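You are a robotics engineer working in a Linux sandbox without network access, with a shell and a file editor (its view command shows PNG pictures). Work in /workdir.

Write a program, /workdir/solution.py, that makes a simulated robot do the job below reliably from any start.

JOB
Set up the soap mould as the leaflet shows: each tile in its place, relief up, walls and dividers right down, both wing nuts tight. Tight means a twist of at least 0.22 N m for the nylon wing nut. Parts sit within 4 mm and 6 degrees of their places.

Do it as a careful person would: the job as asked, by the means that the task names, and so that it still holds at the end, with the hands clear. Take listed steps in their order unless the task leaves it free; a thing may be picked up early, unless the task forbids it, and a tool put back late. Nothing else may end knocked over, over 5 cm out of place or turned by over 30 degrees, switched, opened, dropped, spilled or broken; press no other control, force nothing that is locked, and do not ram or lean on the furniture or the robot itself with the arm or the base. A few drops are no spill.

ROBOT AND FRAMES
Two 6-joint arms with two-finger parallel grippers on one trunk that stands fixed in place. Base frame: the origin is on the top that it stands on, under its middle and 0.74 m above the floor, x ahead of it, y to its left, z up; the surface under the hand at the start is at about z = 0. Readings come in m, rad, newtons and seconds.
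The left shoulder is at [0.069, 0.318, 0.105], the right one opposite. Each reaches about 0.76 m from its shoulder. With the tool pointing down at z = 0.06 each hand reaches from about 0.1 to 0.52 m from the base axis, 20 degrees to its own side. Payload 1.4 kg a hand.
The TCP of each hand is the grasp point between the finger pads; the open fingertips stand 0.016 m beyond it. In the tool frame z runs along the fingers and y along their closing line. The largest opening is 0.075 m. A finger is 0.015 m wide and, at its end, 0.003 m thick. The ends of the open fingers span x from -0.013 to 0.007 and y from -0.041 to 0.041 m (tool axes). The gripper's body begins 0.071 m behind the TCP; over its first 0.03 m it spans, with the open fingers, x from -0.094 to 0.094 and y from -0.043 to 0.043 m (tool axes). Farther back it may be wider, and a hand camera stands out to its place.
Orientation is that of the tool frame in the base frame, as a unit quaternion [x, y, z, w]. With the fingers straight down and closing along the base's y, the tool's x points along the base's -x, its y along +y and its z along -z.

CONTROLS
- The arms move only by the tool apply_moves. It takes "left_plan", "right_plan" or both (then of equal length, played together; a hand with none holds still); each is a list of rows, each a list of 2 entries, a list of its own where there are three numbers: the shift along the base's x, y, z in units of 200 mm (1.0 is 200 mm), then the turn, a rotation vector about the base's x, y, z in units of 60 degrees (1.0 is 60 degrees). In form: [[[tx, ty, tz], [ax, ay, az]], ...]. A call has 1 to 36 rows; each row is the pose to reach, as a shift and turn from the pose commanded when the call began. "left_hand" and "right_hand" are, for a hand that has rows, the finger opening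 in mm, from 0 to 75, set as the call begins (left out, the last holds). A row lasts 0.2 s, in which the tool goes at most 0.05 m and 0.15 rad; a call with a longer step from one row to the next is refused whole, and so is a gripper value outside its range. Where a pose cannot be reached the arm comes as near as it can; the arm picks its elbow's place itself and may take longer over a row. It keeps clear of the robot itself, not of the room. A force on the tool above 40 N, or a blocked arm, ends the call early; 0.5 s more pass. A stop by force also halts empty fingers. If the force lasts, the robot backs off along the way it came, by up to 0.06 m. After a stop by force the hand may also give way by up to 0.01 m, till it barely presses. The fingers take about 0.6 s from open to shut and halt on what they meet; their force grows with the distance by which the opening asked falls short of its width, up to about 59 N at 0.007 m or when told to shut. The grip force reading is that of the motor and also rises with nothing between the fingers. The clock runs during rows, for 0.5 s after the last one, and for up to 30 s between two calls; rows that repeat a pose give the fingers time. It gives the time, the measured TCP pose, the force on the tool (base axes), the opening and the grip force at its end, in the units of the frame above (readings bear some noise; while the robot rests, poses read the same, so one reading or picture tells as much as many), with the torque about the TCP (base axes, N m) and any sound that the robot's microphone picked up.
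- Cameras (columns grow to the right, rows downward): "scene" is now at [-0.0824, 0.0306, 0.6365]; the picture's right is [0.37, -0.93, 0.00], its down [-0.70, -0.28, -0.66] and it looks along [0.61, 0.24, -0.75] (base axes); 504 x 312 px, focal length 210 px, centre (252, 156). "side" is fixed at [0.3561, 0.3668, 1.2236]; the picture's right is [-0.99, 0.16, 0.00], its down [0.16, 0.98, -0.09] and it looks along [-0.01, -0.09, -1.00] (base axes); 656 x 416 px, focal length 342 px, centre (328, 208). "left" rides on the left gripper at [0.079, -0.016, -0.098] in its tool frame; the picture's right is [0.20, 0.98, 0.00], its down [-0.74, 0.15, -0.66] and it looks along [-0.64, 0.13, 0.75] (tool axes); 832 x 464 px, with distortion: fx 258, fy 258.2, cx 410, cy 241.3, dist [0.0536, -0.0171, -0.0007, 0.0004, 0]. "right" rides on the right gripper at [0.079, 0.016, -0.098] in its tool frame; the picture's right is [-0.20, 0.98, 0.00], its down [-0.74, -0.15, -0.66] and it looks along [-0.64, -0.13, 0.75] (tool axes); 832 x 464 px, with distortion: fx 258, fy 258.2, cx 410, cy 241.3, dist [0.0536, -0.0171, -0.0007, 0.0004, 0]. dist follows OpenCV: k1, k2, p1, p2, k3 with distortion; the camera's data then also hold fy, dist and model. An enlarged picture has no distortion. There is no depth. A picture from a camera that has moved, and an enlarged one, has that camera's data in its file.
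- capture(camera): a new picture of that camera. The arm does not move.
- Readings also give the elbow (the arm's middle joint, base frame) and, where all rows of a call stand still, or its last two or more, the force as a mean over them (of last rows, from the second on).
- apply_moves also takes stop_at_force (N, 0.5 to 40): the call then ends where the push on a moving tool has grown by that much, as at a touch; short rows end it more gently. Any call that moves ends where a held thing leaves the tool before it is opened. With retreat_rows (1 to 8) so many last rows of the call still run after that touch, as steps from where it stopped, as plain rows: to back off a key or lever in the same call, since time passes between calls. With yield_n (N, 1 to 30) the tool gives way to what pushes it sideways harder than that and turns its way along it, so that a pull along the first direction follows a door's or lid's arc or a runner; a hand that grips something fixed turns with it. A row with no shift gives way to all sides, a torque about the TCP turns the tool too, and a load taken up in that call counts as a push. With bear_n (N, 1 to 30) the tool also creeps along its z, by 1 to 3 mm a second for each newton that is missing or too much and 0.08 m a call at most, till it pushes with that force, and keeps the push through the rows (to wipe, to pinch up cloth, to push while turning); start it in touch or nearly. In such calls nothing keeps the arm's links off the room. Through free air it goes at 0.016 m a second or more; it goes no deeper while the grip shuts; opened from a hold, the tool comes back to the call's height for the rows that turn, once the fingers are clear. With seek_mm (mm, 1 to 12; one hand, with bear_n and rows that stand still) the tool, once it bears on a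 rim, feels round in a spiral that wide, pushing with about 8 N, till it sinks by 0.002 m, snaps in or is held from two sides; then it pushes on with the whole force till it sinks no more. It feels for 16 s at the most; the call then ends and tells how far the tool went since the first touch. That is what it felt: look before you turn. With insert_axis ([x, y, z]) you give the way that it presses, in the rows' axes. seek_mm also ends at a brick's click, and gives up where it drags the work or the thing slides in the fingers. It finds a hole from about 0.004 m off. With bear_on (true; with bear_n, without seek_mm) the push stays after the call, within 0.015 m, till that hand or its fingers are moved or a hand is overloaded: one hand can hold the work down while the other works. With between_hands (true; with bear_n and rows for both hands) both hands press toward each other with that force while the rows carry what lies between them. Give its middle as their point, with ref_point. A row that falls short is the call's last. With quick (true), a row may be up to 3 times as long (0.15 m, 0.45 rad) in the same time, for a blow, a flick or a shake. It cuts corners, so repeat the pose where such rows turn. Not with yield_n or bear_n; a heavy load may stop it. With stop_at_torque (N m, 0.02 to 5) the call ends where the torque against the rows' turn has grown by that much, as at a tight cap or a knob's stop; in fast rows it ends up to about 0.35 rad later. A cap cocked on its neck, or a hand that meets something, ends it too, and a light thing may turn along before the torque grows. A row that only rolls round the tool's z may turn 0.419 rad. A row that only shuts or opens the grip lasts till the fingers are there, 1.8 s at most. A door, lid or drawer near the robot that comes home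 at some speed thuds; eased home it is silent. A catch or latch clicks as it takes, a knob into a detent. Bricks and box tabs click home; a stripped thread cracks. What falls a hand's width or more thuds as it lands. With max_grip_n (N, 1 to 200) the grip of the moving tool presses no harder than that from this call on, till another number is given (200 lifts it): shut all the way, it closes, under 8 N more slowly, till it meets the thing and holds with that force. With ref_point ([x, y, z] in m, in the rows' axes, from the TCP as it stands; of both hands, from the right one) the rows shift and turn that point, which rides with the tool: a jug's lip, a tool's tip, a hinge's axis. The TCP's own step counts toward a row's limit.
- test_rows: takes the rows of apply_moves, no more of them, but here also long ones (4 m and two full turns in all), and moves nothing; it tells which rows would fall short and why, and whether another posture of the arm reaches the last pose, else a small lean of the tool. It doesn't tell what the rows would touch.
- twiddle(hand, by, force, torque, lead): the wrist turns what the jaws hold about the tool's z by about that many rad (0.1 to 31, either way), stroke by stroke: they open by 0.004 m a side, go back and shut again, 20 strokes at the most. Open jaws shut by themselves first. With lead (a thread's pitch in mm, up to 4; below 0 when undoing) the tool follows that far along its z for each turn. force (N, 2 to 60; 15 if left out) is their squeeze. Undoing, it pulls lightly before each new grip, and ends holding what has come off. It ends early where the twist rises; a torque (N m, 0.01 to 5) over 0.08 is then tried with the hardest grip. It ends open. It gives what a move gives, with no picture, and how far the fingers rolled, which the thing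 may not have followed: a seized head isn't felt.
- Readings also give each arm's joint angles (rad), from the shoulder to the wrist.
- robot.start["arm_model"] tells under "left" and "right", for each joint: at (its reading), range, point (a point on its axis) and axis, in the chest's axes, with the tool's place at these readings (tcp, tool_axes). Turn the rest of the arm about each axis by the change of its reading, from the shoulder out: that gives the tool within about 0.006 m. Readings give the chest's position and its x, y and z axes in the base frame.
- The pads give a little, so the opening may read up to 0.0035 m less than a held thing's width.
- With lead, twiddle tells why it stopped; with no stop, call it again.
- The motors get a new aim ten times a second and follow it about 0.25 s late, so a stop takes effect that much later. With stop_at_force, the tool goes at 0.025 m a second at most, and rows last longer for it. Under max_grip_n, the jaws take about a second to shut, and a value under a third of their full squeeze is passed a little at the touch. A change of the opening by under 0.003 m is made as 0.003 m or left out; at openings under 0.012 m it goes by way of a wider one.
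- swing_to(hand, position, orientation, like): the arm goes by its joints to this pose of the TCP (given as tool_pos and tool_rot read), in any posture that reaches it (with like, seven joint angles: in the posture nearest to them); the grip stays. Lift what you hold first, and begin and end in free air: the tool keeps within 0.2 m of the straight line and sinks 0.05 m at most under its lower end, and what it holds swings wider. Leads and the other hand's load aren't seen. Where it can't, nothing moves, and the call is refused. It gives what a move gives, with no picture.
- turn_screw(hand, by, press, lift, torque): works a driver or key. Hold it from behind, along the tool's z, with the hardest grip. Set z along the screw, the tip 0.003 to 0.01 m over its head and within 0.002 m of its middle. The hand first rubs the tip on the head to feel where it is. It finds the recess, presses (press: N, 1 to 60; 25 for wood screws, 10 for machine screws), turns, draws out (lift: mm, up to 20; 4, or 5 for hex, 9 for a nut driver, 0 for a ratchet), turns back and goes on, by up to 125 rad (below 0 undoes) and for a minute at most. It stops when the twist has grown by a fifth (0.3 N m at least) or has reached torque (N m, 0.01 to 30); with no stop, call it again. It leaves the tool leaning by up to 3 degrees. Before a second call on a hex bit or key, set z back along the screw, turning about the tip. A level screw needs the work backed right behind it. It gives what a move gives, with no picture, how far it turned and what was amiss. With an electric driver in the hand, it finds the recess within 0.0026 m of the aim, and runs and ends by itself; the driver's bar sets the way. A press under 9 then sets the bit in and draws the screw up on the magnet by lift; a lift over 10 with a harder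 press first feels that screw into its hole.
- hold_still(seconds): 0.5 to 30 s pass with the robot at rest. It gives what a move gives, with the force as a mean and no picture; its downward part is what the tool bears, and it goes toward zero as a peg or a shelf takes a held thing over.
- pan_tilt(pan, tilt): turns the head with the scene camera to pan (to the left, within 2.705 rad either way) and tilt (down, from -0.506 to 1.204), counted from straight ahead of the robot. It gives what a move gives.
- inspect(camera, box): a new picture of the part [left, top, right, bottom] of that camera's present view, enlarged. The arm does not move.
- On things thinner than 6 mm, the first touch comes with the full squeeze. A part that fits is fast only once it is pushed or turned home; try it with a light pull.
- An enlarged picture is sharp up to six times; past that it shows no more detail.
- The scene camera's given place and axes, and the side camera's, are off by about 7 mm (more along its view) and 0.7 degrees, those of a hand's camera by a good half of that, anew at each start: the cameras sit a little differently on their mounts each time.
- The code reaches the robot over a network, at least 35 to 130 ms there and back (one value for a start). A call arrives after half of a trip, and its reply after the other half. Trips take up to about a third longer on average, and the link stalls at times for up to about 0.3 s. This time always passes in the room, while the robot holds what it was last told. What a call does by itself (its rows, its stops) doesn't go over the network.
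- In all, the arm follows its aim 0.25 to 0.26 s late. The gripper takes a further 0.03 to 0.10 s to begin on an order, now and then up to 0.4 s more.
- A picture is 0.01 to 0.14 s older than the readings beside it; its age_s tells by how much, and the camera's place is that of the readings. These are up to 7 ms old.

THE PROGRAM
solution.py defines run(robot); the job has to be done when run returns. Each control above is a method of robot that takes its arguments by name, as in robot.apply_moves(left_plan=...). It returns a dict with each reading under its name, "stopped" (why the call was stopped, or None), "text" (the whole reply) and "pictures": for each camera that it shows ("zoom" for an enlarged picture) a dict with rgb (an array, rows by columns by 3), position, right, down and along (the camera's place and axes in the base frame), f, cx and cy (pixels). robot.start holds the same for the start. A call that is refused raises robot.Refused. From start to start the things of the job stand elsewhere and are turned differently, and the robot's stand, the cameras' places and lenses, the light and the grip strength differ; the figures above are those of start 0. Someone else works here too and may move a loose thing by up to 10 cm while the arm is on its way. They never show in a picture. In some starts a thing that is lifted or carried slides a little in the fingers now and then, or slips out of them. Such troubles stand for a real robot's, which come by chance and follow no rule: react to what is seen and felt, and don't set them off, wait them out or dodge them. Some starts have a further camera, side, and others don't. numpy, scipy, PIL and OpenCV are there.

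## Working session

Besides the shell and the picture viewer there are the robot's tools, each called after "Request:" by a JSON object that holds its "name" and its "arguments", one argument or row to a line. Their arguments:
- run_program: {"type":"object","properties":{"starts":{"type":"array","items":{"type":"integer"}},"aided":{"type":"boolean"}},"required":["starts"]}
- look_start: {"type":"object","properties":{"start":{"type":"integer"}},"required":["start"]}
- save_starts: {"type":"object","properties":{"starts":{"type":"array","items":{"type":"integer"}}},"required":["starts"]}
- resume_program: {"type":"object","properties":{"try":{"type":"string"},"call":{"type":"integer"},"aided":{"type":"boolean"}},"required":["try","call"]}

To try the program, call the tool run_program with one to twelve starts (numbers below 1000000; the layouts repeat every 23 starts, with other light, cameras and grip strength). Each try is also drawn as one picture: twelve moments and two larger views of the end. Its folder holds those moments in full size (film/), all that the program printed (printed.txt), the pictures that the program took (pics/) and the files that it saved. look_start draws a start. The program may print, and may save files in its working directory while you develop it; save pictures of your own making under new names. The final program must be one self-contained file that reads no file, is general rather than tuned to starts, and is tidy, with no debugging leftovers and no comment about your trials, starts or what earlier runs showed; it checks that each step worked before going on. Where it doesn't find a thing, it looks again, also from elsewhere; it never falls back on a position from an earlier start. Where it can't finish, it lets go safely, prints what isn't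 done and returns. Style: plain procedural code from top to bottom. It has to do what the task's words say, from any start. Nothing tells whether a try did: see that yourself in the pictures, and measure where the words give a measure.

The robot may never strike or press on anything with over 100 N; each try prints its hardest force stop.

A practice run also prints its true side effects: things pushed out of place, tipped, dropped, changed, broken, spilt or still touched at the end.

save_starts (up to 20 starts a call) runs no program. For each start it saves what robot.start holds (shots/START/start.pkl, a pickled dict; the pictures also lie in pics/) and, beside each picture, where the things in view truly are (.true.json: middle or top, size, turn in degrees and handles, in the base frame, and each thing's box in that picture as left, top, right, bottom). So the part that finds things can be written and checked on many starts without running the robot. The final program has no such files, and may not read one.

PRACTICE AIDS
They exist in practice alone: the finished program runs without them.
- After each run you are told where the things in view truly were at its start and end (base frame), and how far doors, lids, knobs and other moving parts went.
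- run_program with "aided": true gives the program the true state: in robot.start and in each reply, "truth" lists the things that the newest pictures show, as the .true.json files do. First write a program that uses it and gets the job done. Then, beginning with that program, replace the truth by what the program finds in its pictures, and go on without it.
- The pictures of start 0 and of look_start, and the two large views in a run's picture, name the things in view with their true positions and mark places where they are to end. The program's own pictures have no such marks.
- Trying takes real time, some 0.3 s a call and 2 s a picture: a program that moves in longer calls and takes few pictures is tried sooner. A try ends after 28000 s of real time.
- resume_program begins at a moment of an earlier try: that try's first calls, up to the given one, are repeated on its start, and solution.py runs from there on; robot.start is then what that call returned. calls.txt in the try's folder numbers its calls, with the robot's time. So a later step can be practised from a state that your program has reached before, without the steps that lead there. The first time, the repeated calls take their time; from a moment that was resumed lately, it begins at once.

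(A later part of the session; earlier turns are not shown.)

```bash
cd /workdir; cat src/5_motion* src/6_looking*
```

```text
# ---------------------------------------------------------------- moving

class Setback(Exception):
    """A step did not work; the message says what was seen or felt."""


def note(job, reply):
    job["now"].update(reply)
    return reply


def read_pose(job, arm):
    return pose(Rotation.from_quat(job["now"][arm + "_tool_rot"]).as_matrix(), job["now"][arm + "_tool_pos"])


def joints(job, arm):
    return inverse(arm, read_pose(job, arm))[0]


def tool(job, arm):
    return tool_for(job, arm, joints(job, arm))


def opening(job, arm):
    return job["now"][arm + "_opening"]


def aim(job, arm):
    """Where the tool was last told to go."""
    return tool_for(job, arm, job["command"][arm])


def play(job, arm, path, jaws=None, **options):
    """Sends the arm through a list of joint angles, a row each. Gives the reason if it was stopped."""
    path = [job["command"][arm]] + [np.clip(q, Q_LOW + 0.005, Q_HIGH - 0.005) for q in path]
    rows = [path[0]]
    for a, b in zip(path, path[1:]):
        d = offset(forward(arm, b), forward(arm, a))
        rows += list(np.linspace(a, b, int(max(norm(d[:3]) / 0.044, norm(d[3:]) / 0.135)) + 2)[1:])
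    if jaws is not None:
        options[arm + "_hand"] = float(np.clip(jaws * 1000, 0, 75))
    for first in range(0, len(rows) - 1, 36):
        poses = forward(arm, rows[first:first + 37])
        plan = [(offset(T, poses[0]) / np.repeat([0.2, np.pi / 3], 3)).reshape(2, 3).tolist() for T in poses[1:]]
        stopped = note(job, job["robot"].apply_moves(**{arm + "_plan": plan}, **options))["stopped"]
        job["command"][arm] = joints(job, arm) if stopped else rows[first + len(plan)]
        if stopped or "bear_n" in options:
            job["adrift"].add(arm)
        held = job["held"]
        if held and held["arm"] == arm:
            job["poses"][held["name"]] = tool(job, arm) @ held["in_hand"]
            if opening(job, arm) < held["least opening"]:
                job["held"] = None
                job["doubted"].add(held["name"])
                raise Setback(f"the {job['kind'][held['name']]} slipped out of the fingers")
        if stopped:
            return stopped
    return None


def line(start, end, step):
    d = offset(end, start)
    n = int(max(norm(d[:3]), 0.2 * norm(d[3:])) / step - 1e-6) + 1
    return [nudged(start, d * k / n) for k in range(1, n + 1)]


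def glide(job, arm, targets, step=0.015, **options):
    """Moves the tool along straight lines through the targets."""
    corners = [aim(job, arm)] + list(targets)
    poses = [T for a, b in zip(corners, corners[1:]) for T in line(a, b, step)]
    return play(job, arm, joints_for(job, arm, np.array(poses))[0], **options)


def set_jaws(job, arm, width, force=200):
    play(job, arm, [job["command"][arm]], jaws=width, max_grip_n=force)


def lag(job, arm):
    """How far the aim lies beyond the tool, which weight and friction hold back."""
    limit = np.repeat([0.016, 0.08], 3)
    return np.clip(offset(aim(job, arm), tool(job, arm)), -limit, limit)


def reach(job, arm, target, **options):
    return glide(job, arm, [nudged(target, lag(job, arm))], **options)


def move_by(job, arm, x=0.0, y=0.0, z=0.0, **options):
    return glide(job, arm, [shift(x, y, z) @ aim(job, arm)], **options)


def line_up(job, arm, target, points, within, way=(0, 0, -1), trim=None):
    """Comes at the target along way, again and again, till the points that ride with the tool land within so much."""
    trim, way = lag(job, arm) if trim is None else trim, np.array(way, float)
    for n in range(9):
        near = nudged(target, trim)
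        stopped = glide(job, arm, [pose(p=-0.009 * way) @ near, near], step=0.006)
        if stopped:
            raise Setback(f"the {arm} hand was stopped while lining up: {stopped}")
        error = offset(target, tool(job, arm))
        misses = error[:3] + np.cross(error[3:], points - target[:3, 3])
        if norm(np.cross(misses, way)).max() < within * (1 + 0.12 * n) and abs(error[:3] @ way) < 0.003:
            break
        trim = trim + error * (0.8 if n < 2 else 0.5)
    job["hanging"] = {"force": job["now"][arm + "_force"][2], "lag": lag(job, arm)}


def bearing_force(job, arm):
    """How much harder the tool is pushed up than when it last hung free."""
    return job["now"][arm + "_force"][2] - job["hanging"]["force"]


def lower(job, arm, target, press=4.0):
    """Lowers the tool to the target, pressing lightly where it hangs back. Gives how far above it ends."""
    for n in range(6):
        error = offset(target, tool(job, arm))
        if n and (error[2] > -0.001 or bearing_force(job, arm) > press or lag(job, arm)[2] < -0.0155):
            break
        down = max(error[2] - 0.0005, -0.004) if n else error[2]
        if glide(job, arm, [nudged(aim(job, arm), np.r_[error[:2] / 2, down, error[3:] / 2])], step=0.005, stop_at_force=20):
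            break
    return tool(job, arm)[2, 3] - target[2, 3]


def ease_off(job, arm):
    glide(job, arm, [shift(0, 0, 0.001) @ tool(job, arm)])


def holds(job, arm):
    return job["held"] is not None and job["held"]["arm"] == arm


def travel(job, arm, q, jaws=None):
    """Takes the arm to the joint angles q, over and around what is on the bench. An idle other arm is put to rest first."""
    other, held = other_arm(arm), job["held"]
    if not holds(job, other) and np.abs(q - Q_REST).max() > 0.01:
        rest(job, other)
    job["out"].add(arm)
    job["joint_error"][arm] = job["calibration"][arm]
    balls, around = hand_balls(arm, opening(job, arm)), obstacles(job, [held["name"]] if holds(job, arm) else [])
    if holds(job, arm):
        balls = np.vstack([balls, part_balls(job["kind"][held["name"]], held["in_hand"])])
    if other in job["out"]:
        around["blocks"] = around["blocks"] + hand_blocks(tool(job, other), opening(job, other)) + link_blocks(job, other, joints(job, other))
    path, room, lack = route(job, arm, job["command"][arm], q, balls, around)
    tools = tool_for(job, arm, path)
    turn = np.abs(np.diff(path, axis=0)).max(1)
    gone = np.maximum(norm(np.diff(tools[:, :3, 3], axis=0)), 0.3 * turn) / np.clip(room[1:], 0.012, 0.036)
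    time = np.r_[0, np.cumsum(gone + 1e-6)]
    rows = np.array([np.interp(np.linspace(0, time[-1], int(time[-1]) + 2)[1:], time, angles) for angles in path.T]).T
    stopped = play(job, arm, list(rows) + [q], jaws=jaws)
    if stopped:
        raise Setback(f"the {arm} arm was stopped on its way: {stopped}")
    if arm in job["adrift"] and room[-1] > 0.008:
        T = forward(arm, q)
        try:
            note(job, job["robot"].swing_to(hand=arm, position=T[:3, 3].tolist(), orientation=Rotation.from_matrix(T[:3, :3]).as_quat().tolist(),
                                            like=np.insert(q, 2, 0).tolist()))
            job["adrift"].discard(arm)
        except job["robot"].Refused:
            pass


def travel_to(job, arm, T, jaws=None):
    job["joint_error"][arm] = job["calibration"][arm]
    travel(job, arm, np.clip(joints_for(job, arm, T)[0], Q_LOW + 0.01, Q_HIGH - 0.01), jaws)


def rest(job, arm):
    if arm in job["out"]:
        travel(job, arm, Q_REST)
        job["out"].discard(arm)


# ---------------------------------------------------------------- looking

def turn_head(job, pan, tilt):
    pan, tilt = float(pan), float(min(tilt, 1.2))
    if np.abs(np.subtract(job["now"]["head pan, tilt"], (pan, tilt))).max() > 0.02:
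        note(job, job["robot"].pan_tilt(pan=pan, tilt=tilt))


def head_camera(job):
    """Roughly where the head's camera is, reckoned from where it was at the start."""
    (pan, tilt), pivot = job["now"]["head pan, tilt"], np.array([-0.16, 0, 0])
    position = pivot + rz(pan - job["first pan"]) @ (job["lens"]["head"]["position"] - pivot)
    return pose(rz(pan - np.pi / 2) @ rx(-np.pi / 2 - tilt), position)


def enlarged(job, camera, box):
    return job["robot"].inspect(camera="scene" if camera == "head" else camera, box=[int(b) for b in box])["pictures"]["zoom"]


def view_of(job, camera, picture):
    view = make_view(picture, camera, job["mount"][camera])
    view.update(source=camera, reading=view["reported"] if camera == "head" else joints(job, camera))
    if camera == "head":
        job["head"] = job["stand"]["head"] @ view["reported"]
    return view


def pixels(job, camera, points):
    """Where points show in a camera's whole picture, as shares of its width and height."""
    lens = job["lens"][camera]
    seen = apply(inv(head_camera(job) if camera == "head" else tool(job, camera) @ job["mount"][camera]), points)
    return ([lens["cx"], lens["cy"]] + lens["f"] * seen[:, :2] / np.maximum(seen[:, 2:], 0.01)) / lens["rgb"].shape[1::-1]


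def face(job, points):
    if (np.abs(pixels(job, "head", points) - 0.5) > 0.45).any():
        x, y, z = points.mean(0)
        turn_head(job, np.arctan2(y, x + 0.16), np.arctan2(0.63 - z, np.hypot(x + 0.16, y) - 0.08))


def look(job, camera, points):
    """A picture from the head or a hand, enlarged so that the points fill it."""
    uv, size = np.clip(pixels(job, camera, points), 0, 1), job["lens"][camera]["rgb"].shape[1::-1]
    half = np.clip(np.ptp(uv, axis=0).max() * 1.08 + 0.03, 1 / 6, 1) / 2
    centre = np.clip((uv.min(0) + uv.max(0)) / 2, half, 1 - half)
    return view_of(job, camera, enlarged(job, camera, np.r_[(centre - half) * size, (centre + half) * size]))


def outline(job, name, T=None, margin=0.0):
    box = SHAPES[job["kind"][name]]["box"] + np.outer([-1, 1], [margin, margin, margin])
    return apply(job["poses"][name] if T is None else T, corners_of(box))


def link_masks(job, arm):
    frames = job["stand"][arm] @ [pose(p=arm_foot(arm) - [0, 0, 0.15]), *links(arm, joints(job, arm) + job["joint_error"][arm])]
    return [("bench", mask, T) for mask, T in zip([LINK_MASK] * 3 + [WRIST_MASK], frames)]


def bench_scene(job):
    return [(name, SHAPES[job["kind"][name]], np.eye(4)) for name in job["poses"]]


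def scene_now(job):
    """All that may show in a picture, as (body, shape, pose on the body), and the bodies' poses."""
    poses = dict(job["poses"], bench=np.eye(4), head=job["head"], **{arm: tool(job, arm) for arm in ARMS})
    if job["held"]:
        poses[job["held"]["name"]] = poses[job["held"]["arm"]] @ job["held"]["in_hand"]
    scene = bench_scene(job)
    for arm in ARMS:
        scene += [(arm, FINGER_MASKS[k], shift(0, k * opening(job, arm) / 2, 0)) for k in (-1, 1)]
        scene += [(arm, HAND_MASK, np.eye(4))] + link_masks(job, arm)
    return scene, poses


def kept(job, view):
    """Makes a view independent of the robot's later moves: it gets a body of its own, and the arms as they stood."""
    scene, poses = scene_now(job)
    old, new = view["body"], f"{view['body']} at {job['now']['time']} {view['centre']}"
    robot = [(new, solid, local) if name == old else ("bench", solid, poses[name] @ local) for name, solid, local in scene[len(bench_scene(job)):]]
    return dict(view, body=new, pose=poses[old], **{"only here": robot})


def poses_with(job, views):
    return dict(job["poses"], bench=np.eye(4), **{view["body"]: view["pose"] for view in views})


def belief(job, name, poses):
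    """What is known of a body's pose before a picture is fitted."""
    T, held = poses[name], job["held"]
    if name in ARMS or name == "head":
        return prior(name, None, T, *((1.5, 0.3) if name in ARMS else (0.8, 0.1)))
    if held and held["name"] == name:
        slide, in_hand = 0.3 if held["checked"] else 3, inv(poses[held["arm"]]) @ T
        if job["kind"][name] == "nut":
            return prior(name, held["arm"], in_hand, (0.3, slide, slide), (5, 1.5, 12), in_hand @ shift(0, 0, 0.015))
        return prior(name, held["arm"], in_hand, (slide, 0.3, slide), (0.4, 4, 0.4), shift(-0.004, 0, 0.002))
    if name in job["placed"] and job["kind"][name] == "nut":
        on_base = inv(poses["base"]) @ T
        return prior(name, "base", pose(rz(heading(on_base)), np.r_[job["placed"][name][:2, 3], on_base[2, 3]]), (0.3, 0.3, 3), (2, 2, 10))
    if name in job["placed"]:
        play = (0.3, 0.3, 0.5) if job["kind"][name] in ("block", "cleat") else (0.5, 0.6, 0.5)
        return prior(name, "base", nearest_alike(job["kind"][name], job["placed"][name], inv(poses["base"]) @ T), play, (0.5, 0.3, 1))
    flat, gap = levelled(job["kind"][name], T)
    if lies_flat(job["kind"][name], T):
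        return prior(name, None, flat, (8, 8, 0.3), (2, 10, 10), pose(rz(heading(T)), flat[:3, 3]))
    if gap < 0.0025:
        return prior(name, None, flat, (8, 8, 0.2), (0.15, 0.15, 5))
    return prior(name, None, T, (8, 8, 1.5), (3, 3, 5))


def shows(job, result, name):
    """How well a part's edges were found; a glossy black nut never shows all of its own."""
    return result["share"][name] / (0.75 if job["kind"][name] == "nut" else 1)


def mould(job):
    return ["base"] + list(job["placed"])


def adopt(job, result, names, arm=None):
    """Takes fitted poses over, and with them where the arm's hand truly is."""
    job["poses"].update({name: result["poses"][name] for name in names})
    if arm:
        job["joint_error"][arm] = job["joint_error"][arm] + joints_for(job, arm, result["poses"][arm])[0] - joints(job, arm)
    if job["held"] and job["held"]["name"] in names:
        job["held"]["in_hand"] = inv(result["poses"][job["held"]["arm"]]) @ result["poses"][job["held"]["name"]]


def probe(view, scene, poses, name, spots):
    """The colours at rows of spots (mm) on a part, for the rows that are wholly in view."""
    camera = poses[view["body"]] @ view["mount"]
    points = apply(inv(camera) @ poses[name], spots.reshape(-1, 3) / 1000)
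    uv = project(view, points)
    placed = [(body, solid, poses[body] @ local) for body, solid, local in scene + view.get("only here", [])]
    depth = cast(camera[:3, 3], rays_of(view, camera, uv), placed)[0]
    shown = ((depth > points[:, 2] - 0.001) & (uv > 0).all(1) & (uv < view["size"]).all(1)).reshape(spots.shape[:2]).all(1)
    return opponent(sample(view["rgb"], uv)).reshape(spots.shape)[shown]


def marks_seen(view, scene, poses, name, kind):
    """How plainly a part's grooves or slots show where its pose puts them."""
    spots, beside = MARKS[kind]
    colour = probe(view, scene, poses, name, np.array(spots)[:, None] + np.outer([0, -1, 1], beside))
    return (np.minimum(norm(colour[:, :1] - colour[:, 1:]).min(1), 0.4) - 0.12).sum()


GROOVE_PROBES = [(y, z) for y in (-5.5, -3.8) for z in (0, 50)] * 2 + [(-7, z) for z in (12, 20, 30, 38)]
MARKS = {"wall": ([(x, y, z) for x in (-GROOVE_X, GROOVE_X) for y, z in GROOVE_PROBES], [8, 0, 0]),
         "block": ([(y - 8, 0, z) for y, z in GROOVE_PROBES], [0, 8, 0]),
         "long divider": ([(x, y, z) for x in (-GROOVE_X, GROOVE_X) for y in (-2, 2) for z in (30, 35, 40, 45)], [8, 0, 0]),
         "short divider": ([(0, y, z) for y in (-2, 2) for z in (5, 10, 15, 20)], [8, 0, 0])}


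def right_way_round(views, scene, poses, name, kind):
    """The part's pose, flipped if its grooves or slots are on the other side. A divider that stands is taken to be upright."""
    options = [poses[name], poses[name] @ flipped(kind)]
    if kind not in MARKS:
        return options[0]
    seen = [sum(marks_seen(view, scene, dict(poses, **{name: T}), name, kind) for view in views) for T in options]
    return options[np.argmax([marks + 0.8 * (kind in DIVIDERS and T[2, 2] > 0.9) for marks, T in zip(seen, options)])]


# ---------------------------------------------------------------- finding things on the bench

# How each material differs from the bench in the picture (see opponent): lit from above, and in the shade.
TINTS = {"table": [(0, 0, 0), (-0.45, 0, 0.02)], "red": [(-0.15, 0.52, -0.07), (-0.8, 0.68, 0.19)],
         "pine": [(0.23, 0.04, 0.19), (-0.45, 0.21, 0.33)], "white": [(0.56, -0.43, -0.42), (0, -0.3, -0.31)],
         "pink": [(0.35, 0.87, -1.0), (-0.39, 1.0, -0.85)], "yellow": [(0.19, 0.03, 1.64), (-0.57, 0.19, 1.85)],
         "green": [(-0.02, -2.0, 0.53), (-0.74, -1.6, 0.68)], "black": [(-0.9, -0.38, -0.5), (-1.4, -0.25, -0.3)],
         "room": [(0.2, -1.9, -1.0), (-0.5, -1.5, -0.9)]}
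VANTAGES = [(None, -0.4), (None, 0.55), ("left", 0.85), ("right", -0.75)]
RACK_TOP = 0.005
Q_ASIDE = np.array([0.75, 0.35, 1.0, 0.9, np.pi / 2, 0.0])


def camera_of(view):
    return view["pose"] @ view["mount"]


def silhouettes(job, view, scene, material=None):
    mask, poses = np.zeros(view["rgb"].shape[:2], np.uint8), poses_with(job, [view])
    for name, solid, local in scene:
        for box, m in zip(solid["boxes"], solid["material"]):
            points = apply(inv(camera_of(view)) @ poses[name] @ local, corners_of(box))
            if material in (None, m) and points[:, 2].max() > 0.05:
                points[:, 2] = np.maximum(points[:, 2], 0.03)
                cv2.fillConvexPoly(mask, cv2.convexHull(np.round(project(view, points)).astype(np.int32)), 1)
    return cv2.dilate(mask, np.ones((3, 3))) > 0


def with_materials(job, view):
    """Adds to a view the material that each pixel shows, judged against the colour of the bench."""
    if view["source"] not in job["bench colour"]:
        xs, ys = range(120, 520, 10), range(-400, 300 if view["source"] == "head" else 500, 10)
        uv = project(view, apply(inv(camera_of(view)), grid(xs, ys, [0], 0)[:, :3]))
        hidden = sample(silhouettes(job, view, bench_scene(job)).astype(np.float32), uv) > 0
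        job["bench colour"][view["source"]] = np.median(sample(view["rgb"], uv[((uv > 0) & (uv < view["size"])).all(1) & ~hidden]), 0)
    colour = opponent(view["rgb"] * ALBEDO[0] / job["bench colour"][view["source"]]) - opponent(ALBEDO[0])
    tints = np.array(list(TINTS.values()), np.float32).reshape(-1, 3) * [0.25, 1, 1]
    nearest = ((tints ** 2).sum(1) - 2 * (colour * [0.25, 1, 1]) @ tints.T).argmin(2)
    view.update(material=np.uint8([MATERIALS.index(m) for m in TINTS])[nearest // 2], lit=nearest % 2 == 0)
    return view


def wide_view(job, vantage):
    """The head's whole picture at twice its size, with one arm held aside or both at rest."""
    aside, pan = vantage
    for arm in ARMS:
        if arm != aside:
            rest(job, arm)
    if aside:
        travel(job, aside, Q_ASIDE)
    turn_head(job, pan, 0.85)
    h, w = np.array(job["lens"]["head"]["rgb"].shape[:2]) // 2
    quarters = [[enlarged(job, "head", (x, y, x + w, y + h)) for x in (0, w)] for y in (0, h)]
    rgb = np.vstack([np.hstack([quarter["rgb"] for quarter in row]) for row in quarters])
    return with_materials(job, kept(job, view_of(job, "head", dict(quarters[0][0], rgb=rgb))))


def template(kind, T):
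    """Points on a part's upper side, points inside it and points just around it, as it lies at T."""
    solid = SHAPES[kind]
    low, high = apply(T, solid["points"]).min(0) - 0.008, apply(T, solid["points"]).max(0) + 0.008
    xy = np.stack(np.meshgrid(np.arange(low[0], high[0], 0.0013), np.arange(low[1], high[1], 0.0013), indexing="ij"), -1)
    depth, material, _ = cast(np.array([0, 0, 8.0]), np.c_[xy.reshape(-1, 2) / 8, -np.ones(xy.size // 2)], [(kind, solid, T)])
    hit, own = (depth < 8).reshape(xy.shape[:2]).astype(np.uint8), (material == solid["material"][0]).reshape(xy.shape[:2])
    top = np.c_[xy[own], 8 - depth[own.ravel()]]
    around = xy[cv2.dilate(hit, np.ones((11, 11))) > cv2.dilate(hit, np.ones((5, 5)))]
    top, around = (points[np.linspace(0, len(points) - 1, 47).astype(int)] for points in (top, around))
    inside = top[::2] * [1, 1, 0.6 if kind != "nut" else 1]
    return top, inside, np.c_[around, np.full(len(around), np.median(top[:, 2]))]


def candidates(job, view, kind, R, height, area):
    """Likely poses of a part that is turned by R and lies at some height, judged by the materials in a view."""
    rng = np.random.default_rng(0)
    scene, camera, m = bench_scene(job), camera_of(view), SHAPES[kind]["material"][0]
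    robot = silhouettes(job, view, view["only here"])
    own = (view["material"] == m) & ~silhouettes(job, view, scene, m) & ~(robot & (MATERIALS[m] in ("white", "black")))
    lit = own & (view["lit"] | (kind == "nut"))
    doubt = 0.35 * (robot | silhouettes(job, view, scene))
    around = lit if kind != "nut" else (view["material"] != MATERIALS.index("table")) & (doubt == 0) | own
    maps = np.dstack([np.maximum(lit, doubt), np.maximum(own, doubt), around]).astype(np.float32)
    T = shift(0, 0, height) @ resting(kind, R)
    groups = template(kind, T)
    points, group = np.vstack(groups), np.repeat([0, 1, 2], [len(g) for g in groups])
    weights = np.array([0.6, 0.4, -0.8])[group] / np.bincount(group)[group]
    rays = rays_of(view, camera, np.argwhere(lit)[:, ::-1])
    xy = camera[:2, 3] + rays[:, :2] * (np.median(groups[0][:, 2]) - camera[2, 3]) / np.minimum(rays[:, 2:], -0.01)
    xy = xy[(xy > area[0]).all(1) & (xy < area[1]).all(1) & (free_of_clutter(job["clutter"], xy) > 0)]
    if not len(xy):
        return []
    radius = norm(points[:, :2]).max()
    xy = rng.permutation(xy[np.unique(np.round(xy / (0.012 if kind == "base" else 0.005)), axis=0, return_index=True)[1]])[:1500]
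    yaws = np.arange(0, 2 * np.pi if kind == "nut" else np.pi, min(0.012 / radius, 0.3))
    d = np.c_[np.repeat(xy, len(yaws), 0), np.tile(yaws, len(xy))]

    def scores(d, blur):
        c, s = np.cos(d[:, 2:]), np.sin(d[:, 2:])
        world = np.stack(np.broadcast_arrays(d[:, :1] + c * points[:, 0] - s * points[:, 1], d[:, 1:2] + s * points[:, 0] + c * points[:, 1], points[:, 2]), -1)
        uv = project(view, (world.astype(np.float32) - camera[:3, 3].astype(np.float32)) @ camera[:3, :3].astype(np.float32))
        values = sample(cv2.GaussianBlur(maps, (0, 0), blur), uv)[:, np.arange(len(points)), group]
        return np.where(((uv > 0) & (uv < view["size"])).all(2), values, 0.3) @ weights

    def distinct(d, score, count):
        keep = []
        for k in np.argsort(-score)[:3000]:
            gaps = np.abs(d[keep] - d[k]) if keep else np.ones((1, 3))
            if (norm(gaps[:, :2]) + radius * np.abs(np.sin(gaps[:, 2] / (1 + (kind == "nut"))))).min() > 0.006 + 0.12 * radius:
                keep.append(k)
                if len(keep) == count:
                    break
        return d[keep], score[keep]

    d, score = distinct(d, np.concatenate([scores(part, 1.5) for part in np.array_split(d, len(d) // 15000 + 1)]), 30)
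    for size in (0.005, 0.003, 0.002, 0.001):
        trials = d[:, None] + np.r_[np.zeros((1, 3)), rng.normal(size=(60, 3))] * [size, size, size / radius]
        score = scores(trials.reshape(-1, 3), 0.8).reshape(len(d), -1)
        d, score = trials[np.arange(len(d)), score.argmax(1)], score.max(1)
    return [(value, pose(rz(yaw), (x, y, 0)) @ T) for (x, y, yaw), value in zip(*distinct(d, score, 4))]


def spot(job, views, name, turns, heights=None, area=BENCH):
    """Looks for a part in views of the head. Gives how well the best pose fits (0 to 1) and that pose."""
    kind = job["kind"][name]
    heights = heights or [RACK_TOP if kind in DIVIDERS and turns[0][2, 2] == 1 else 0]
    found = [(score, T, view) for view in views for R in turns for height in heights for score, T in candidates(job, view, kind, R, height, area)]
    best = 0, None
    for score, T, view in sorted(found, key=lambda f: -f[0])[:5]:
        if score < max(0.25, 2 * best[0] - 1 + 0.05):
            break
        scene, poses = bench_scene(job) + [(name, SHAPES[kind], np.eye(4))], dict(poses_with(job, [view]), **{name: T})
        poses = search([view], scene, poses, [name], {name}, (2.5, 2.5, 0), (0, 0, 0.15 / norm(np.ptp(SHAPES[kind]["box"], axis=0)) * 1.5))
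        result = fit([view], scene, poses, [belief(job, name, poses)], {name}, (4, 3), 3.0)
        merit = (score + result["share"][name]) / 2
        if merit > best[0]:
            best = merit, right_way_round([view], scene, result["poses"], name, kind)
    return best


def map_clutter(job, views):
    """Maps the signed distance to the bench's edges and to the tall things on it, with all that these hide."""
    xy = np.stack(np.meshgrid(*[np.arange(low, high, CELL) for low, high in BENCH.T], indexing="ij"), -1)
    foreign, bare = np.zeros((2,) + xy.shape[:2], bool)
    for view in views:
        known = silhouettes(job, view, bench_scene(job) + view["only here"])
        odd = np.isin(view["material"], [MATERIALS.index(m) for m in ("white", "black", "room")])
        uv = project(view, apply(inv(camera_of(view)), np.dstack([xy, np.zeros(xy.shape[:2])])))
        inside = ((uv > 0) & (uv < view["size"] - 1)).all(2) & (sample(known.astype(np.float32), uv) == 0)
        foreign |= inside & (sample(odd.astype(np.float32), uv) > 0.5)
        bare |= inside & (sample((view["material"] == 0).astype(np.float32), uv) > 0.5)
    foreign = (foreign & ~bare & ((xy[..., 0] > 0.48) | (np.abs(xy[..., 1]) > 0.42))).astype(np.uint8)
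    _, labels, stats, _ = cv2.connectedComponentsWithStats(cv2.morphologyEx(foreign, cv2.MORPH_OPEN, np.ones((3, 3))))
    foreign = ((labels > 0) & (stats[labels, cv2.CC_STAT_AREA] > 400)).astype(np.uint8)
    labels = cv2.connectedComponents(1 - cv2.morphologyEx(foreign, cv2.MORPH_CLOSE, np.ones((9, 9))))[1]
    free = (labels == labels[40, 180]).astype(np.uint8)
    sides = xy[(free == 0) & (xy[..., 0] > 0.12) & (xy[..., 0] < 0.48), 1]
    right, left = sides[sides < -0.4].max(initial=BENCH[0, 1]), sides[sides > 0.4].min(initial=BENCH[1, 1])
    job["walls"] = [block_at(pose(), [[-1, low, 0], [1, high, 1]]) for low, high in ((-2, right), (left, 2))]
    job["clutter"] = CELL * (cv2.distanceTransform(free, cv2.DIST_L2, 5) - cv2.distanceTransform(1 - free, cv2.DIST_L2, 5)).clip(-250, 250)


SURE, LIKELY = 0.78, 0.65


def survey(job, names, views):
    """Finds the named parts anew. Adds to the views, from one side after another, till all of them show well."""
    merits = dict.fromkeys(names, 0)
    for name in names:
        job["poses"].pop(name, None)
    for count, usual, enough in ((2, True, SURE), (4, True, SURE), (4, False, LIKELY)):
        wanted = [name for name in names if merits[name] < enough - 0.15 * (job["kind"][name] == "nut")]
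        if wanted:
            views += [wide_view(job, vantage) for vantage in VANTAGES[len(views):count]]
        for name in wanted:
            turns, usual_turns = rest_turns(job["kind"][name]), 4 if job["kind"][name] == "nut" else 1
            best = job["poses"].pop(name, None)
            merit, T = spot(job, views, name, turns[:usual_turns] if usual else turns[usual_turns:])
            if merit > max(merits[name], 0.5):
                merits[name], best = merit, T
            if best is not None:
                job["poses"][name] = best
    return merits
```

```bash
cd /workdir; cat src/7_calibration* src/7z_fallen*
```

```text
# ---------------------------------------------------------------- calibrating the arms and cameras on the parts

FINGERTIP = np.array([0.0, 0.0, 0.016])


def fingertips_seen(job, arm):
    """Where the point between the fingertips lies for the hand's camera, or None if the fingers show badly."""
    views = []
    for width in (0.02, 0.075):
        set_jaws(job, arm, width)
        view = look(job, arm, apply(tool(job, arm), np.array(cuboid(-30, 15, -55, 55, -20, 25)) / 1000))
        view["only here"] = [("hand", FINGERS[k], shift(0, k * opening(job, arm) / 2, 0)) for k in (-1, 1)]
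        views.append(dict(view, body="camera", mount=np.eye(4)))
    nominal = job["nominal mount"][arm]
    poses = search(views, [], {"hand": np.eye(4), "camera": nominal}, ["camera"], {"hand"}, 3.5, 0.1)
    result = fit(views, [], poses, [prior("camera", None, nominal, 4, 0.2)], {"hand"}, (5, 3, 2), 2.0)
    return apply(inv(result["poses"]["camera"]), FINGERTIP) if result["share"]["hand"] > 0.7 else None


def viewpoints(job, arm, centres, count, chosen=()):
    """Adds joint angles, as unlike as may be, at which the hand looks at one of the centres from a safe height."""
    rng, chosen, n = np.random.default_rng(job["setbacks"]), list(chosen), 800
    centre = rng.choice(centres, n) + [0, 0, 0.02]
    bearing = np.arctan2(*(centre - arm_foot(arm)).T[1::-1])
    R = rz(bearing) @ ry(-rng.uniform(-0.2, 0.9, n)) @ rx(rng.uniform(-0.45, 0.45, n)) @ rz(rng.uniform(-1.2, 1.2, n)) @ DOWN
    tools = pose(R, centre - R[:, :, 2] * rng.uniform(0.14, 0.21, (n, 1)))
    q, margin = joints_for(job, arm, tools)
    room = np.minimum(clearance(tools, hand_balls(arm, 0.075), obstacles(job)), room_for_arm(job, arm, q, obstacles(job)))
    q = q[(margin > 0.1) & (tools[:, 2, 3] > 0.14) & (room > 0.035)]
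    while len(q) and len(chosen) < count:
        gaps = norm((q[:, None] - chosen) * [3, 2, 2, 1, 1, 0.6]).min(1) if chosen else -norm(q - q.mean(0))
        chosen.append(q[gaps.argmax()])
    return chosen


def landmarks(job):
    return {name for name in job["poses"] if job["kind"][name] != "nut"}


def total_share(result, names):
    return sum(result["share"][name] * result["count"][name] for name in names) / (sum(result["count"][name] for name in names) + 10)


def landmark_view(job, arm, mm, degrees):
    """A whole picture from the hand, with the hand's pose fitted to the parts in it; None if that fails."""
    view = kept(job, view_of(job, arm, enlarged(job, arm, (0, 0) + job["lens"][arm]["rgb"].shape[1::-1])))
    body, scene, poses = view["body"], bench_scene(job), poses_with(job, [view])
    for spread in (1, 2, 0.5, 3):
        start = search([view], scene, poses, [body], landmarks(job), spread * mm, spread * degrees, frame=view["pose"] @ shift(0, 0, 0.1))
        result = fit([view], scene, start, [prior(body, None, start[body], 10, 2)], landmarks(job), (8, 5, 3), 5.0)
        if total_share(result, landmarks(job)) > 0.55:
            return dict(view, pose=result["poses"][body], covariance=result["covariance"][body], maps={})
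    return None


def adjust(job, views):
    """Fits the parts and the views' cameras to one another."""
    poses, names = poses_with(job, views), landmarks(job)
    priors = [prior(view["body"], None, view["pose"], 6, 0.6) for view in views] + [belief(job, name, poses) for name in names]
    result = fit(views, bench_scene(job), poses, priors, names, (6, 4, 3, 2), 6.0)
    job["poses"].update({name: result["poses"][name] for name in names})
    start = result["poses"]
    for view in views:
        alone = fit([view], bench_scene(job), start, [prior(view["body"], None, start[view["body"]], 10, 2)], names, (2,), 6.0)
        view.update(pose=alone["poses"][view["body"]], covariance=alone["covariance"][view["body"]])


def solve_calibration(job, source, views, fingertips=None):
    """Finds how an arm or the head stands, how its joints misread and how its camera sits. Gives each view's misfit."""
    views = [view for view in views if view["source"] == source]
    sigma = np.r_[0.015, 0.015, 0.004, 0.012, 0.02, 0.02, np.full(6, 0.03), np.repeat([0.007, 0.012] if source == "head" else [0.004, 0.005], 3)]
    floor = np.diag(np.repeat([0.0007, 0.003], 3) ** 2)
    weights = [np.linalg.cholesky(inv(4 * view["covariance"] + floor)).T for view in views]

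    def residuals(x):
        stand, joint_error, mount = (x * sigma).reshape(3, 6)
        job["stand"][source], job["mount"][source] = nudged(np.eye(4), stand), nudged(job["nominal mount"][source], mount)
        job["calibration"][source] = job["joint_error"][source] = joint_error
        misfits = []
        for view, weight in zip(views, weights):
            T = job["stand"][source] @ view["reading"] if source == "head" else tool_for(job, source, view["reading"])
            misfits.append(weight @ offset(T @ job["mount"][source] @ inv(view["mount"]), view["pose"]))
        if fingertips is not None:
            misfits.append((apply(job["mount"][source], fingertips) - FINGERTIP) / 0.0003)
        return np.concatenate(misfits + [x])

    best = least_squares(residuals, np.zeros(len(sigma)), loss="soft_l1", f_scale=2, max_nfev=25).x
    return norm(residuals(best)[:6 * len(views)].reshape(-1, 6))


def calibrate(job, views):
    """Has each hand look at the parts from several sides, and works out the errors of the arms and the head."""
    fingertips = dict.fromkeys(ARMS)
    for arm in ARMS:
        rest(job, arm)
        fingertips[arm], count = fingertips_seen(job, arm), 0
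        solve_calibration(job, arm, views, fingertips[arm])
        centres = [job["poses"][name][:3, 3] for name in sorted(landmarks(job))]
        for q in viewpoints(job, arm, centres, 9, viewpoints(job, arm, [job["poses"]["base"][:3, 3]], 4)):
            travel(job, arm, q)
            if fingertips[arm] is None:
                fingertips[arm] = fingertips_seen(job, arm)
            view = landmark_view(job, arm, *((4, 0.7) if count else (12, 2.0)))
            if view:
                views, count = views + [view], count + 1
                solve_calibration(job, arm, views, fingertips[arm])
        if count < 4:
            raise Setback(f"the {arm} hand's camera does not find the parts")
    adjust(job, views)
    for source in ARMS + ["head"]:
        if np.median(solve_calibration(job, source, views, fingertips.get(source))) > 5:
            raise Setback(f"the pictures from the {source} camera do not agree")
    job["calibrated"] = True

# ---------------------------------------------------------------- finding a part that has fallen or been moved

def face_points(kind):
    """Points spread over the faces of a part's bulk, and for each the outward normal times the area that it stands for."""
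    low, high = SHAPES[kind]["boxes"][0] if kind == "cleat" else SHAPES[kind]["box"] * ([0.9, 0.6, 0.9] if kind == "nut" else 1)
    counts = np.clip(np.round((high - low) / np.cbrt(np.prod(high - low)) * 3.5), 1, 16).astype(int)
    points, areas = [], []
    for axis in range(3):
        for sign, side in ((-1, low), (1, high)):
            steps = [side[k:k + 1] if k == axis else low[k] + (np.arange(n) + 0.5) / n * (high - low)[k] for k, n in enumerate(counts)]
            points.append(np.stack(np.meshgrid(*steps), -1).reshape(-1, 3))
            areas += [sign * np.eye(3)[axis] * np.prod(np.delete((high - low) / counts, axis))] * len(points[-1])
    return np.vstack(points), np.array(areas)


def relief_map(job):
    """The height of the known things over the bench, in cells of 2 mm."""
    xy = np.stack(np.meshgrid(*[np.arange(low, high, 0.002) for low, high in BENCH.T], indexing="ij"), -1)
    placed = [(name, solid, job["poses"][name]) for name, solid, _ in bench_scene(job) if job["poses"][name][2, 3] < 0.12]
    depth = cast(np.array([0, 0, 8.0]), np.c_[xy.reshape(-1, 2) / 8, -np.ones(xy.size // 2)], placed)[0]
    return np.maximum(8 - depth, 0).reshape(xy.shape[:2]).astype(np.float32)


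def evidence(job, view, kind):
    """For every second pixel: whether it speaks for (1) or against (-1) the part showing there, and the depth of the known things."""
    m, camera = SHAPES[kind]["material"][0], camera_of(view)
    poses, own = poses_with(job, [view]), view["material"][::2, ::2] == SHAPES[kind]["material"][0]
    rays = rays_of(view, camera, np.argwhere(np.ones_like(own))[:, ::-1] * 2.0)
    depth, material, _ = cast(camera[:3, 3], rays, [(name, solid, poses[name] @ local) for name, solid, local in bench_scene(job)])
    known = cv2.dilate((material == m).reshape(own.shape).astype(np.uint8), np.ones((3, 3))) > 0
    points = camera[:3, 3] + rays * np.minimum(depth, 2)[:, None] / np.where(material == 0, 1.1, 1)[:, None]
    on_bench = (free_of_clutter(job["clutter"], points[:, :2]) > 0).reshape(own.shape)
    value = np.where(own, 1.0 * (~known & on_bench), -1) * ~silhouettes(job, view, view["only here"])[::2, ::2]
    return np.dstack([cv2.GaussianBlur(value.astype(np.float32), (0, 0), 1), depth.reshape(own.shape)]).astype(np.float32)


def tumbled(job, views, kind, near=None):
    """Likely poses for a part that may lie anyhow, on the bench or on other things, judged by the materials in the views."""
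    rng, heights = np.random.default_rng(job["setbacks"]), relief_map(job)
    (points, areas), rim = face_points(kind), SHAPES[kind]["points"]
    points, feet = points - middle(kind), np.vstack([rim[::len(rim) // 150 + 1], points]) - middle(kind)
    maps, radius, seeds = [evidence(job, view, kind) for view in views], norm(feet).max(), []
    for view, values in zip(views, maps):
        camera = camera_of(view)
        rays = rays_of(view, camera, np.argwhere(values[..., 0] > 0.6)[:, ::-1] * 2.0)
        xy = camera[:2, 3] + rays[:, :2] * (rng.uniform(0, 0.07, (len(rays), 1)) - camera[2, 3]) / np.minimum(rays[:, 2:], -0.01)
        seeds.append(xy if near is None else xy[norm(xy - near[:2]) < radius + 0.06])
    if not sum(len(xy) for xy in seeds):
        return []

    def weigh(R, xy):
        turned_feet = feet @ R.transpose(0, 2, 1)
        gaps = turned_feet[..., 2] - sample(heights, (turned_feet[..., :2] + xy[:, None] - BENCH[0])[..., ::-1] / 0.002)
        centre = np.c_[xy, -gaps.min(1)]
        tipping = np.max([np.where(turned_feet @ way > -0.003, gaps, 1).min(1) for way in rz(np.arange(8) * np.pi / 4)[:, 0]], 0) + centre[:, 2]
        world, facing, score = points @ R.transpose(0, 2, 1) + centre[:, None], areas @ R.transpose(0, 2, 1), 0
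        for view, values in zip(views, maps):
            camera = camera_of(view)
            rays = world - camera[:3, 3]
            seen = rays @ camera[:3, :3]
            uv = project(view, seen)
            value, depth = np.moveaxis(sample(values, uv / 2), -1, 0)
            shown = ((uv > 0) & (uv < view["size"])).all(2) & (seen[..., 2] < depth + 0.003)
            score += (value * shown * np.maximum(-(facing * rays).sum(2), 0) / norm(rays)).sum(1)
        return score / len(views) / (norm(areas).sum() / 4) - 15 * tipping, centre

    n, faces = 6000, np.array([rx(k * np.pi / 2) for k in range(2)] + [ry(np.pi / 2)])
    R = rz(rng.uniform(0, 2 * np.pi, n)) @ rx(rng.normal(size=n) * rng.choice([0, 0.15, 0.5], n)) @ rz(rng.uniform(0, 2 * np.pi, n))
    R, xy = R @ rng.choice(faces, n), rng.choice(np.vstack(seeds), n) + rng.normal(size=(n, 2)) * 0.15 * radius
    score, centre = (np.concatenate(column) for column in zip(*[weigh(R[k:k + 1000], xy[k:k + 1000]) for k in range(0, n, 1000)]))
    for count, size in zip((60, 50, 40, 30, 24, 18, 12, 10, 8, 6, 5), np.geomspace(0.012, 0.0012, 11)):
        keep, extent = [], np.abs(R) @ np.ptp(SHAPES[kind]["box"], axis=0)
        for k in np.argsort(-score)[:1500]:
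            if len(keep) < count and (norm(centre[keep] - centre[k]) + norm(extent[keep] - extent[k])).min(initial=1) > 0.25 * radius:
                keep.append(k)
        steps = rng.normal(size=(len(keep), 1200 // count, 5)) * size * rng.choice([0, 0.5, 1.5], (len(keep), 1200 // count, 5))
        steps[:, 0] = 0
        turns = rot((steps[..., 2:] / np.maximum(norm(np.cross(feet[:, None], np.eye(3))).max(0), 0.02)).reshape(-1, 3))
        R, xy = np.repeat(R[keep], 1200 // count, 0) @ turns, (centre[keep, None, :2] + steps[..., :2]).reshape(-1, 2)
        score, centre = weigh(R, xy)
        best = score.reshape(len(keep), -1).argmax(1) + np.arange(len(keep)) * (1200 // count)
        R, score, centre = R[best], score[best], centre[best]
    return [pose(R[k], centre[k] - R[k] @ middle(kind)) for k in np.argsort(-score) if score[k] > 0.5 * score.max()]


def best_guess(job, views, name, guesses):
    """Fits each guess at a missing part's pose to the views. Gives how well the best one shows, and its pose."""
    kind = job["kind"][name]
    scene, poses = bench_scene(job) + [(name, SHAPES[kind], np.eye(4))], poses_with(job, views)
    best, degrees = (0, None), np.degrees(0.003 / np.maximum(np.ptp(SHAPES[kind]["box"], axis=0)[[[1, 2], [0, 2], [0, 1]]].max(1) / 2, 0.02))
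    for T in guesses + [T @ flipped(kind) for T in guesses if kind in ("cleat", "nut")]:
        start = search(views, scene, dict(poses, **{name: T}), [name], {name}, 3, degrees, T @ pose(p=middle(kind)))
        start[name] = right_way_round(views, scene, start, name, kind)
        result = fit(views, scene, start, [prior(name, None, start[name], 5, 5)], {name}, (5, 3, 3), 3.0)
        merit = shows(job, result, name) * min(result["count"][name] / 60, 1) ** 0.3
        if merit > best[0]:
            best = merit, result["poses"][name]
    return best


def close_views(job, centre):
    """Pictures of a place from the nearer hand, taken from two sides and fitted to the known parts."""
    views = []
    for arm in sorted(ARMS, key=lambda arm: norm(centre - arm_foot(arm))):
        for q in [] if views or holds(job, arm) else viewpoints(job, arm, [centre], 3)[1:]:
            travel(job, arm, q, 0.075)
            view = kept(job, look(job, arm, centre + corners_of(np.array([[-0.12, -0.12, 0], [0.12, 0.12, 0.04]]))))
            result = fit([view], bench_scene(job), poses_with(job, [view]), [prior(view["body"], None, view["pose"], 1, 0.2)], landmarks(job), (5, 3))
            views.append(with_materials(job, dict(view, pose=result["poses"][view["body"]])))
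    return views


def track_down(job, name, views, guesses):
    """Looks for a part however it lies: first in the head's views, then from close by. Says whether it was found."""
    kind, last = job["kind"][name], job["last seen"].get(name, job["poses"]["base"])
    job["poses"].pop(name, None)
    merit, T = best_guess(job, views, name, guesses + tumbled(job, views, kind))
    places = [apply(last, middle(kind)), last[:3, 3] + np.random.default_rng(job["setbacks"]).normal(size=3) * 0.1]
    if merit > 0.45:
        guesses = [T] + guesses
        places = [apply(T, middle(kind))] + [place for place in places if norm((place - apply(T, middle(kind)))[:2]) > 0.05]
    for place in places:
        close = close_views(job, place * [1, 1, 0])
        closer, U = best_guess(job, close, name, guesses + tumbled(job, close, kind, place)) if close else (0, None)
        if closer > 0.6 or merit > 0.8:
            job["poses"][name] = U if closer > 0.6 else T
            return True
    return False
```

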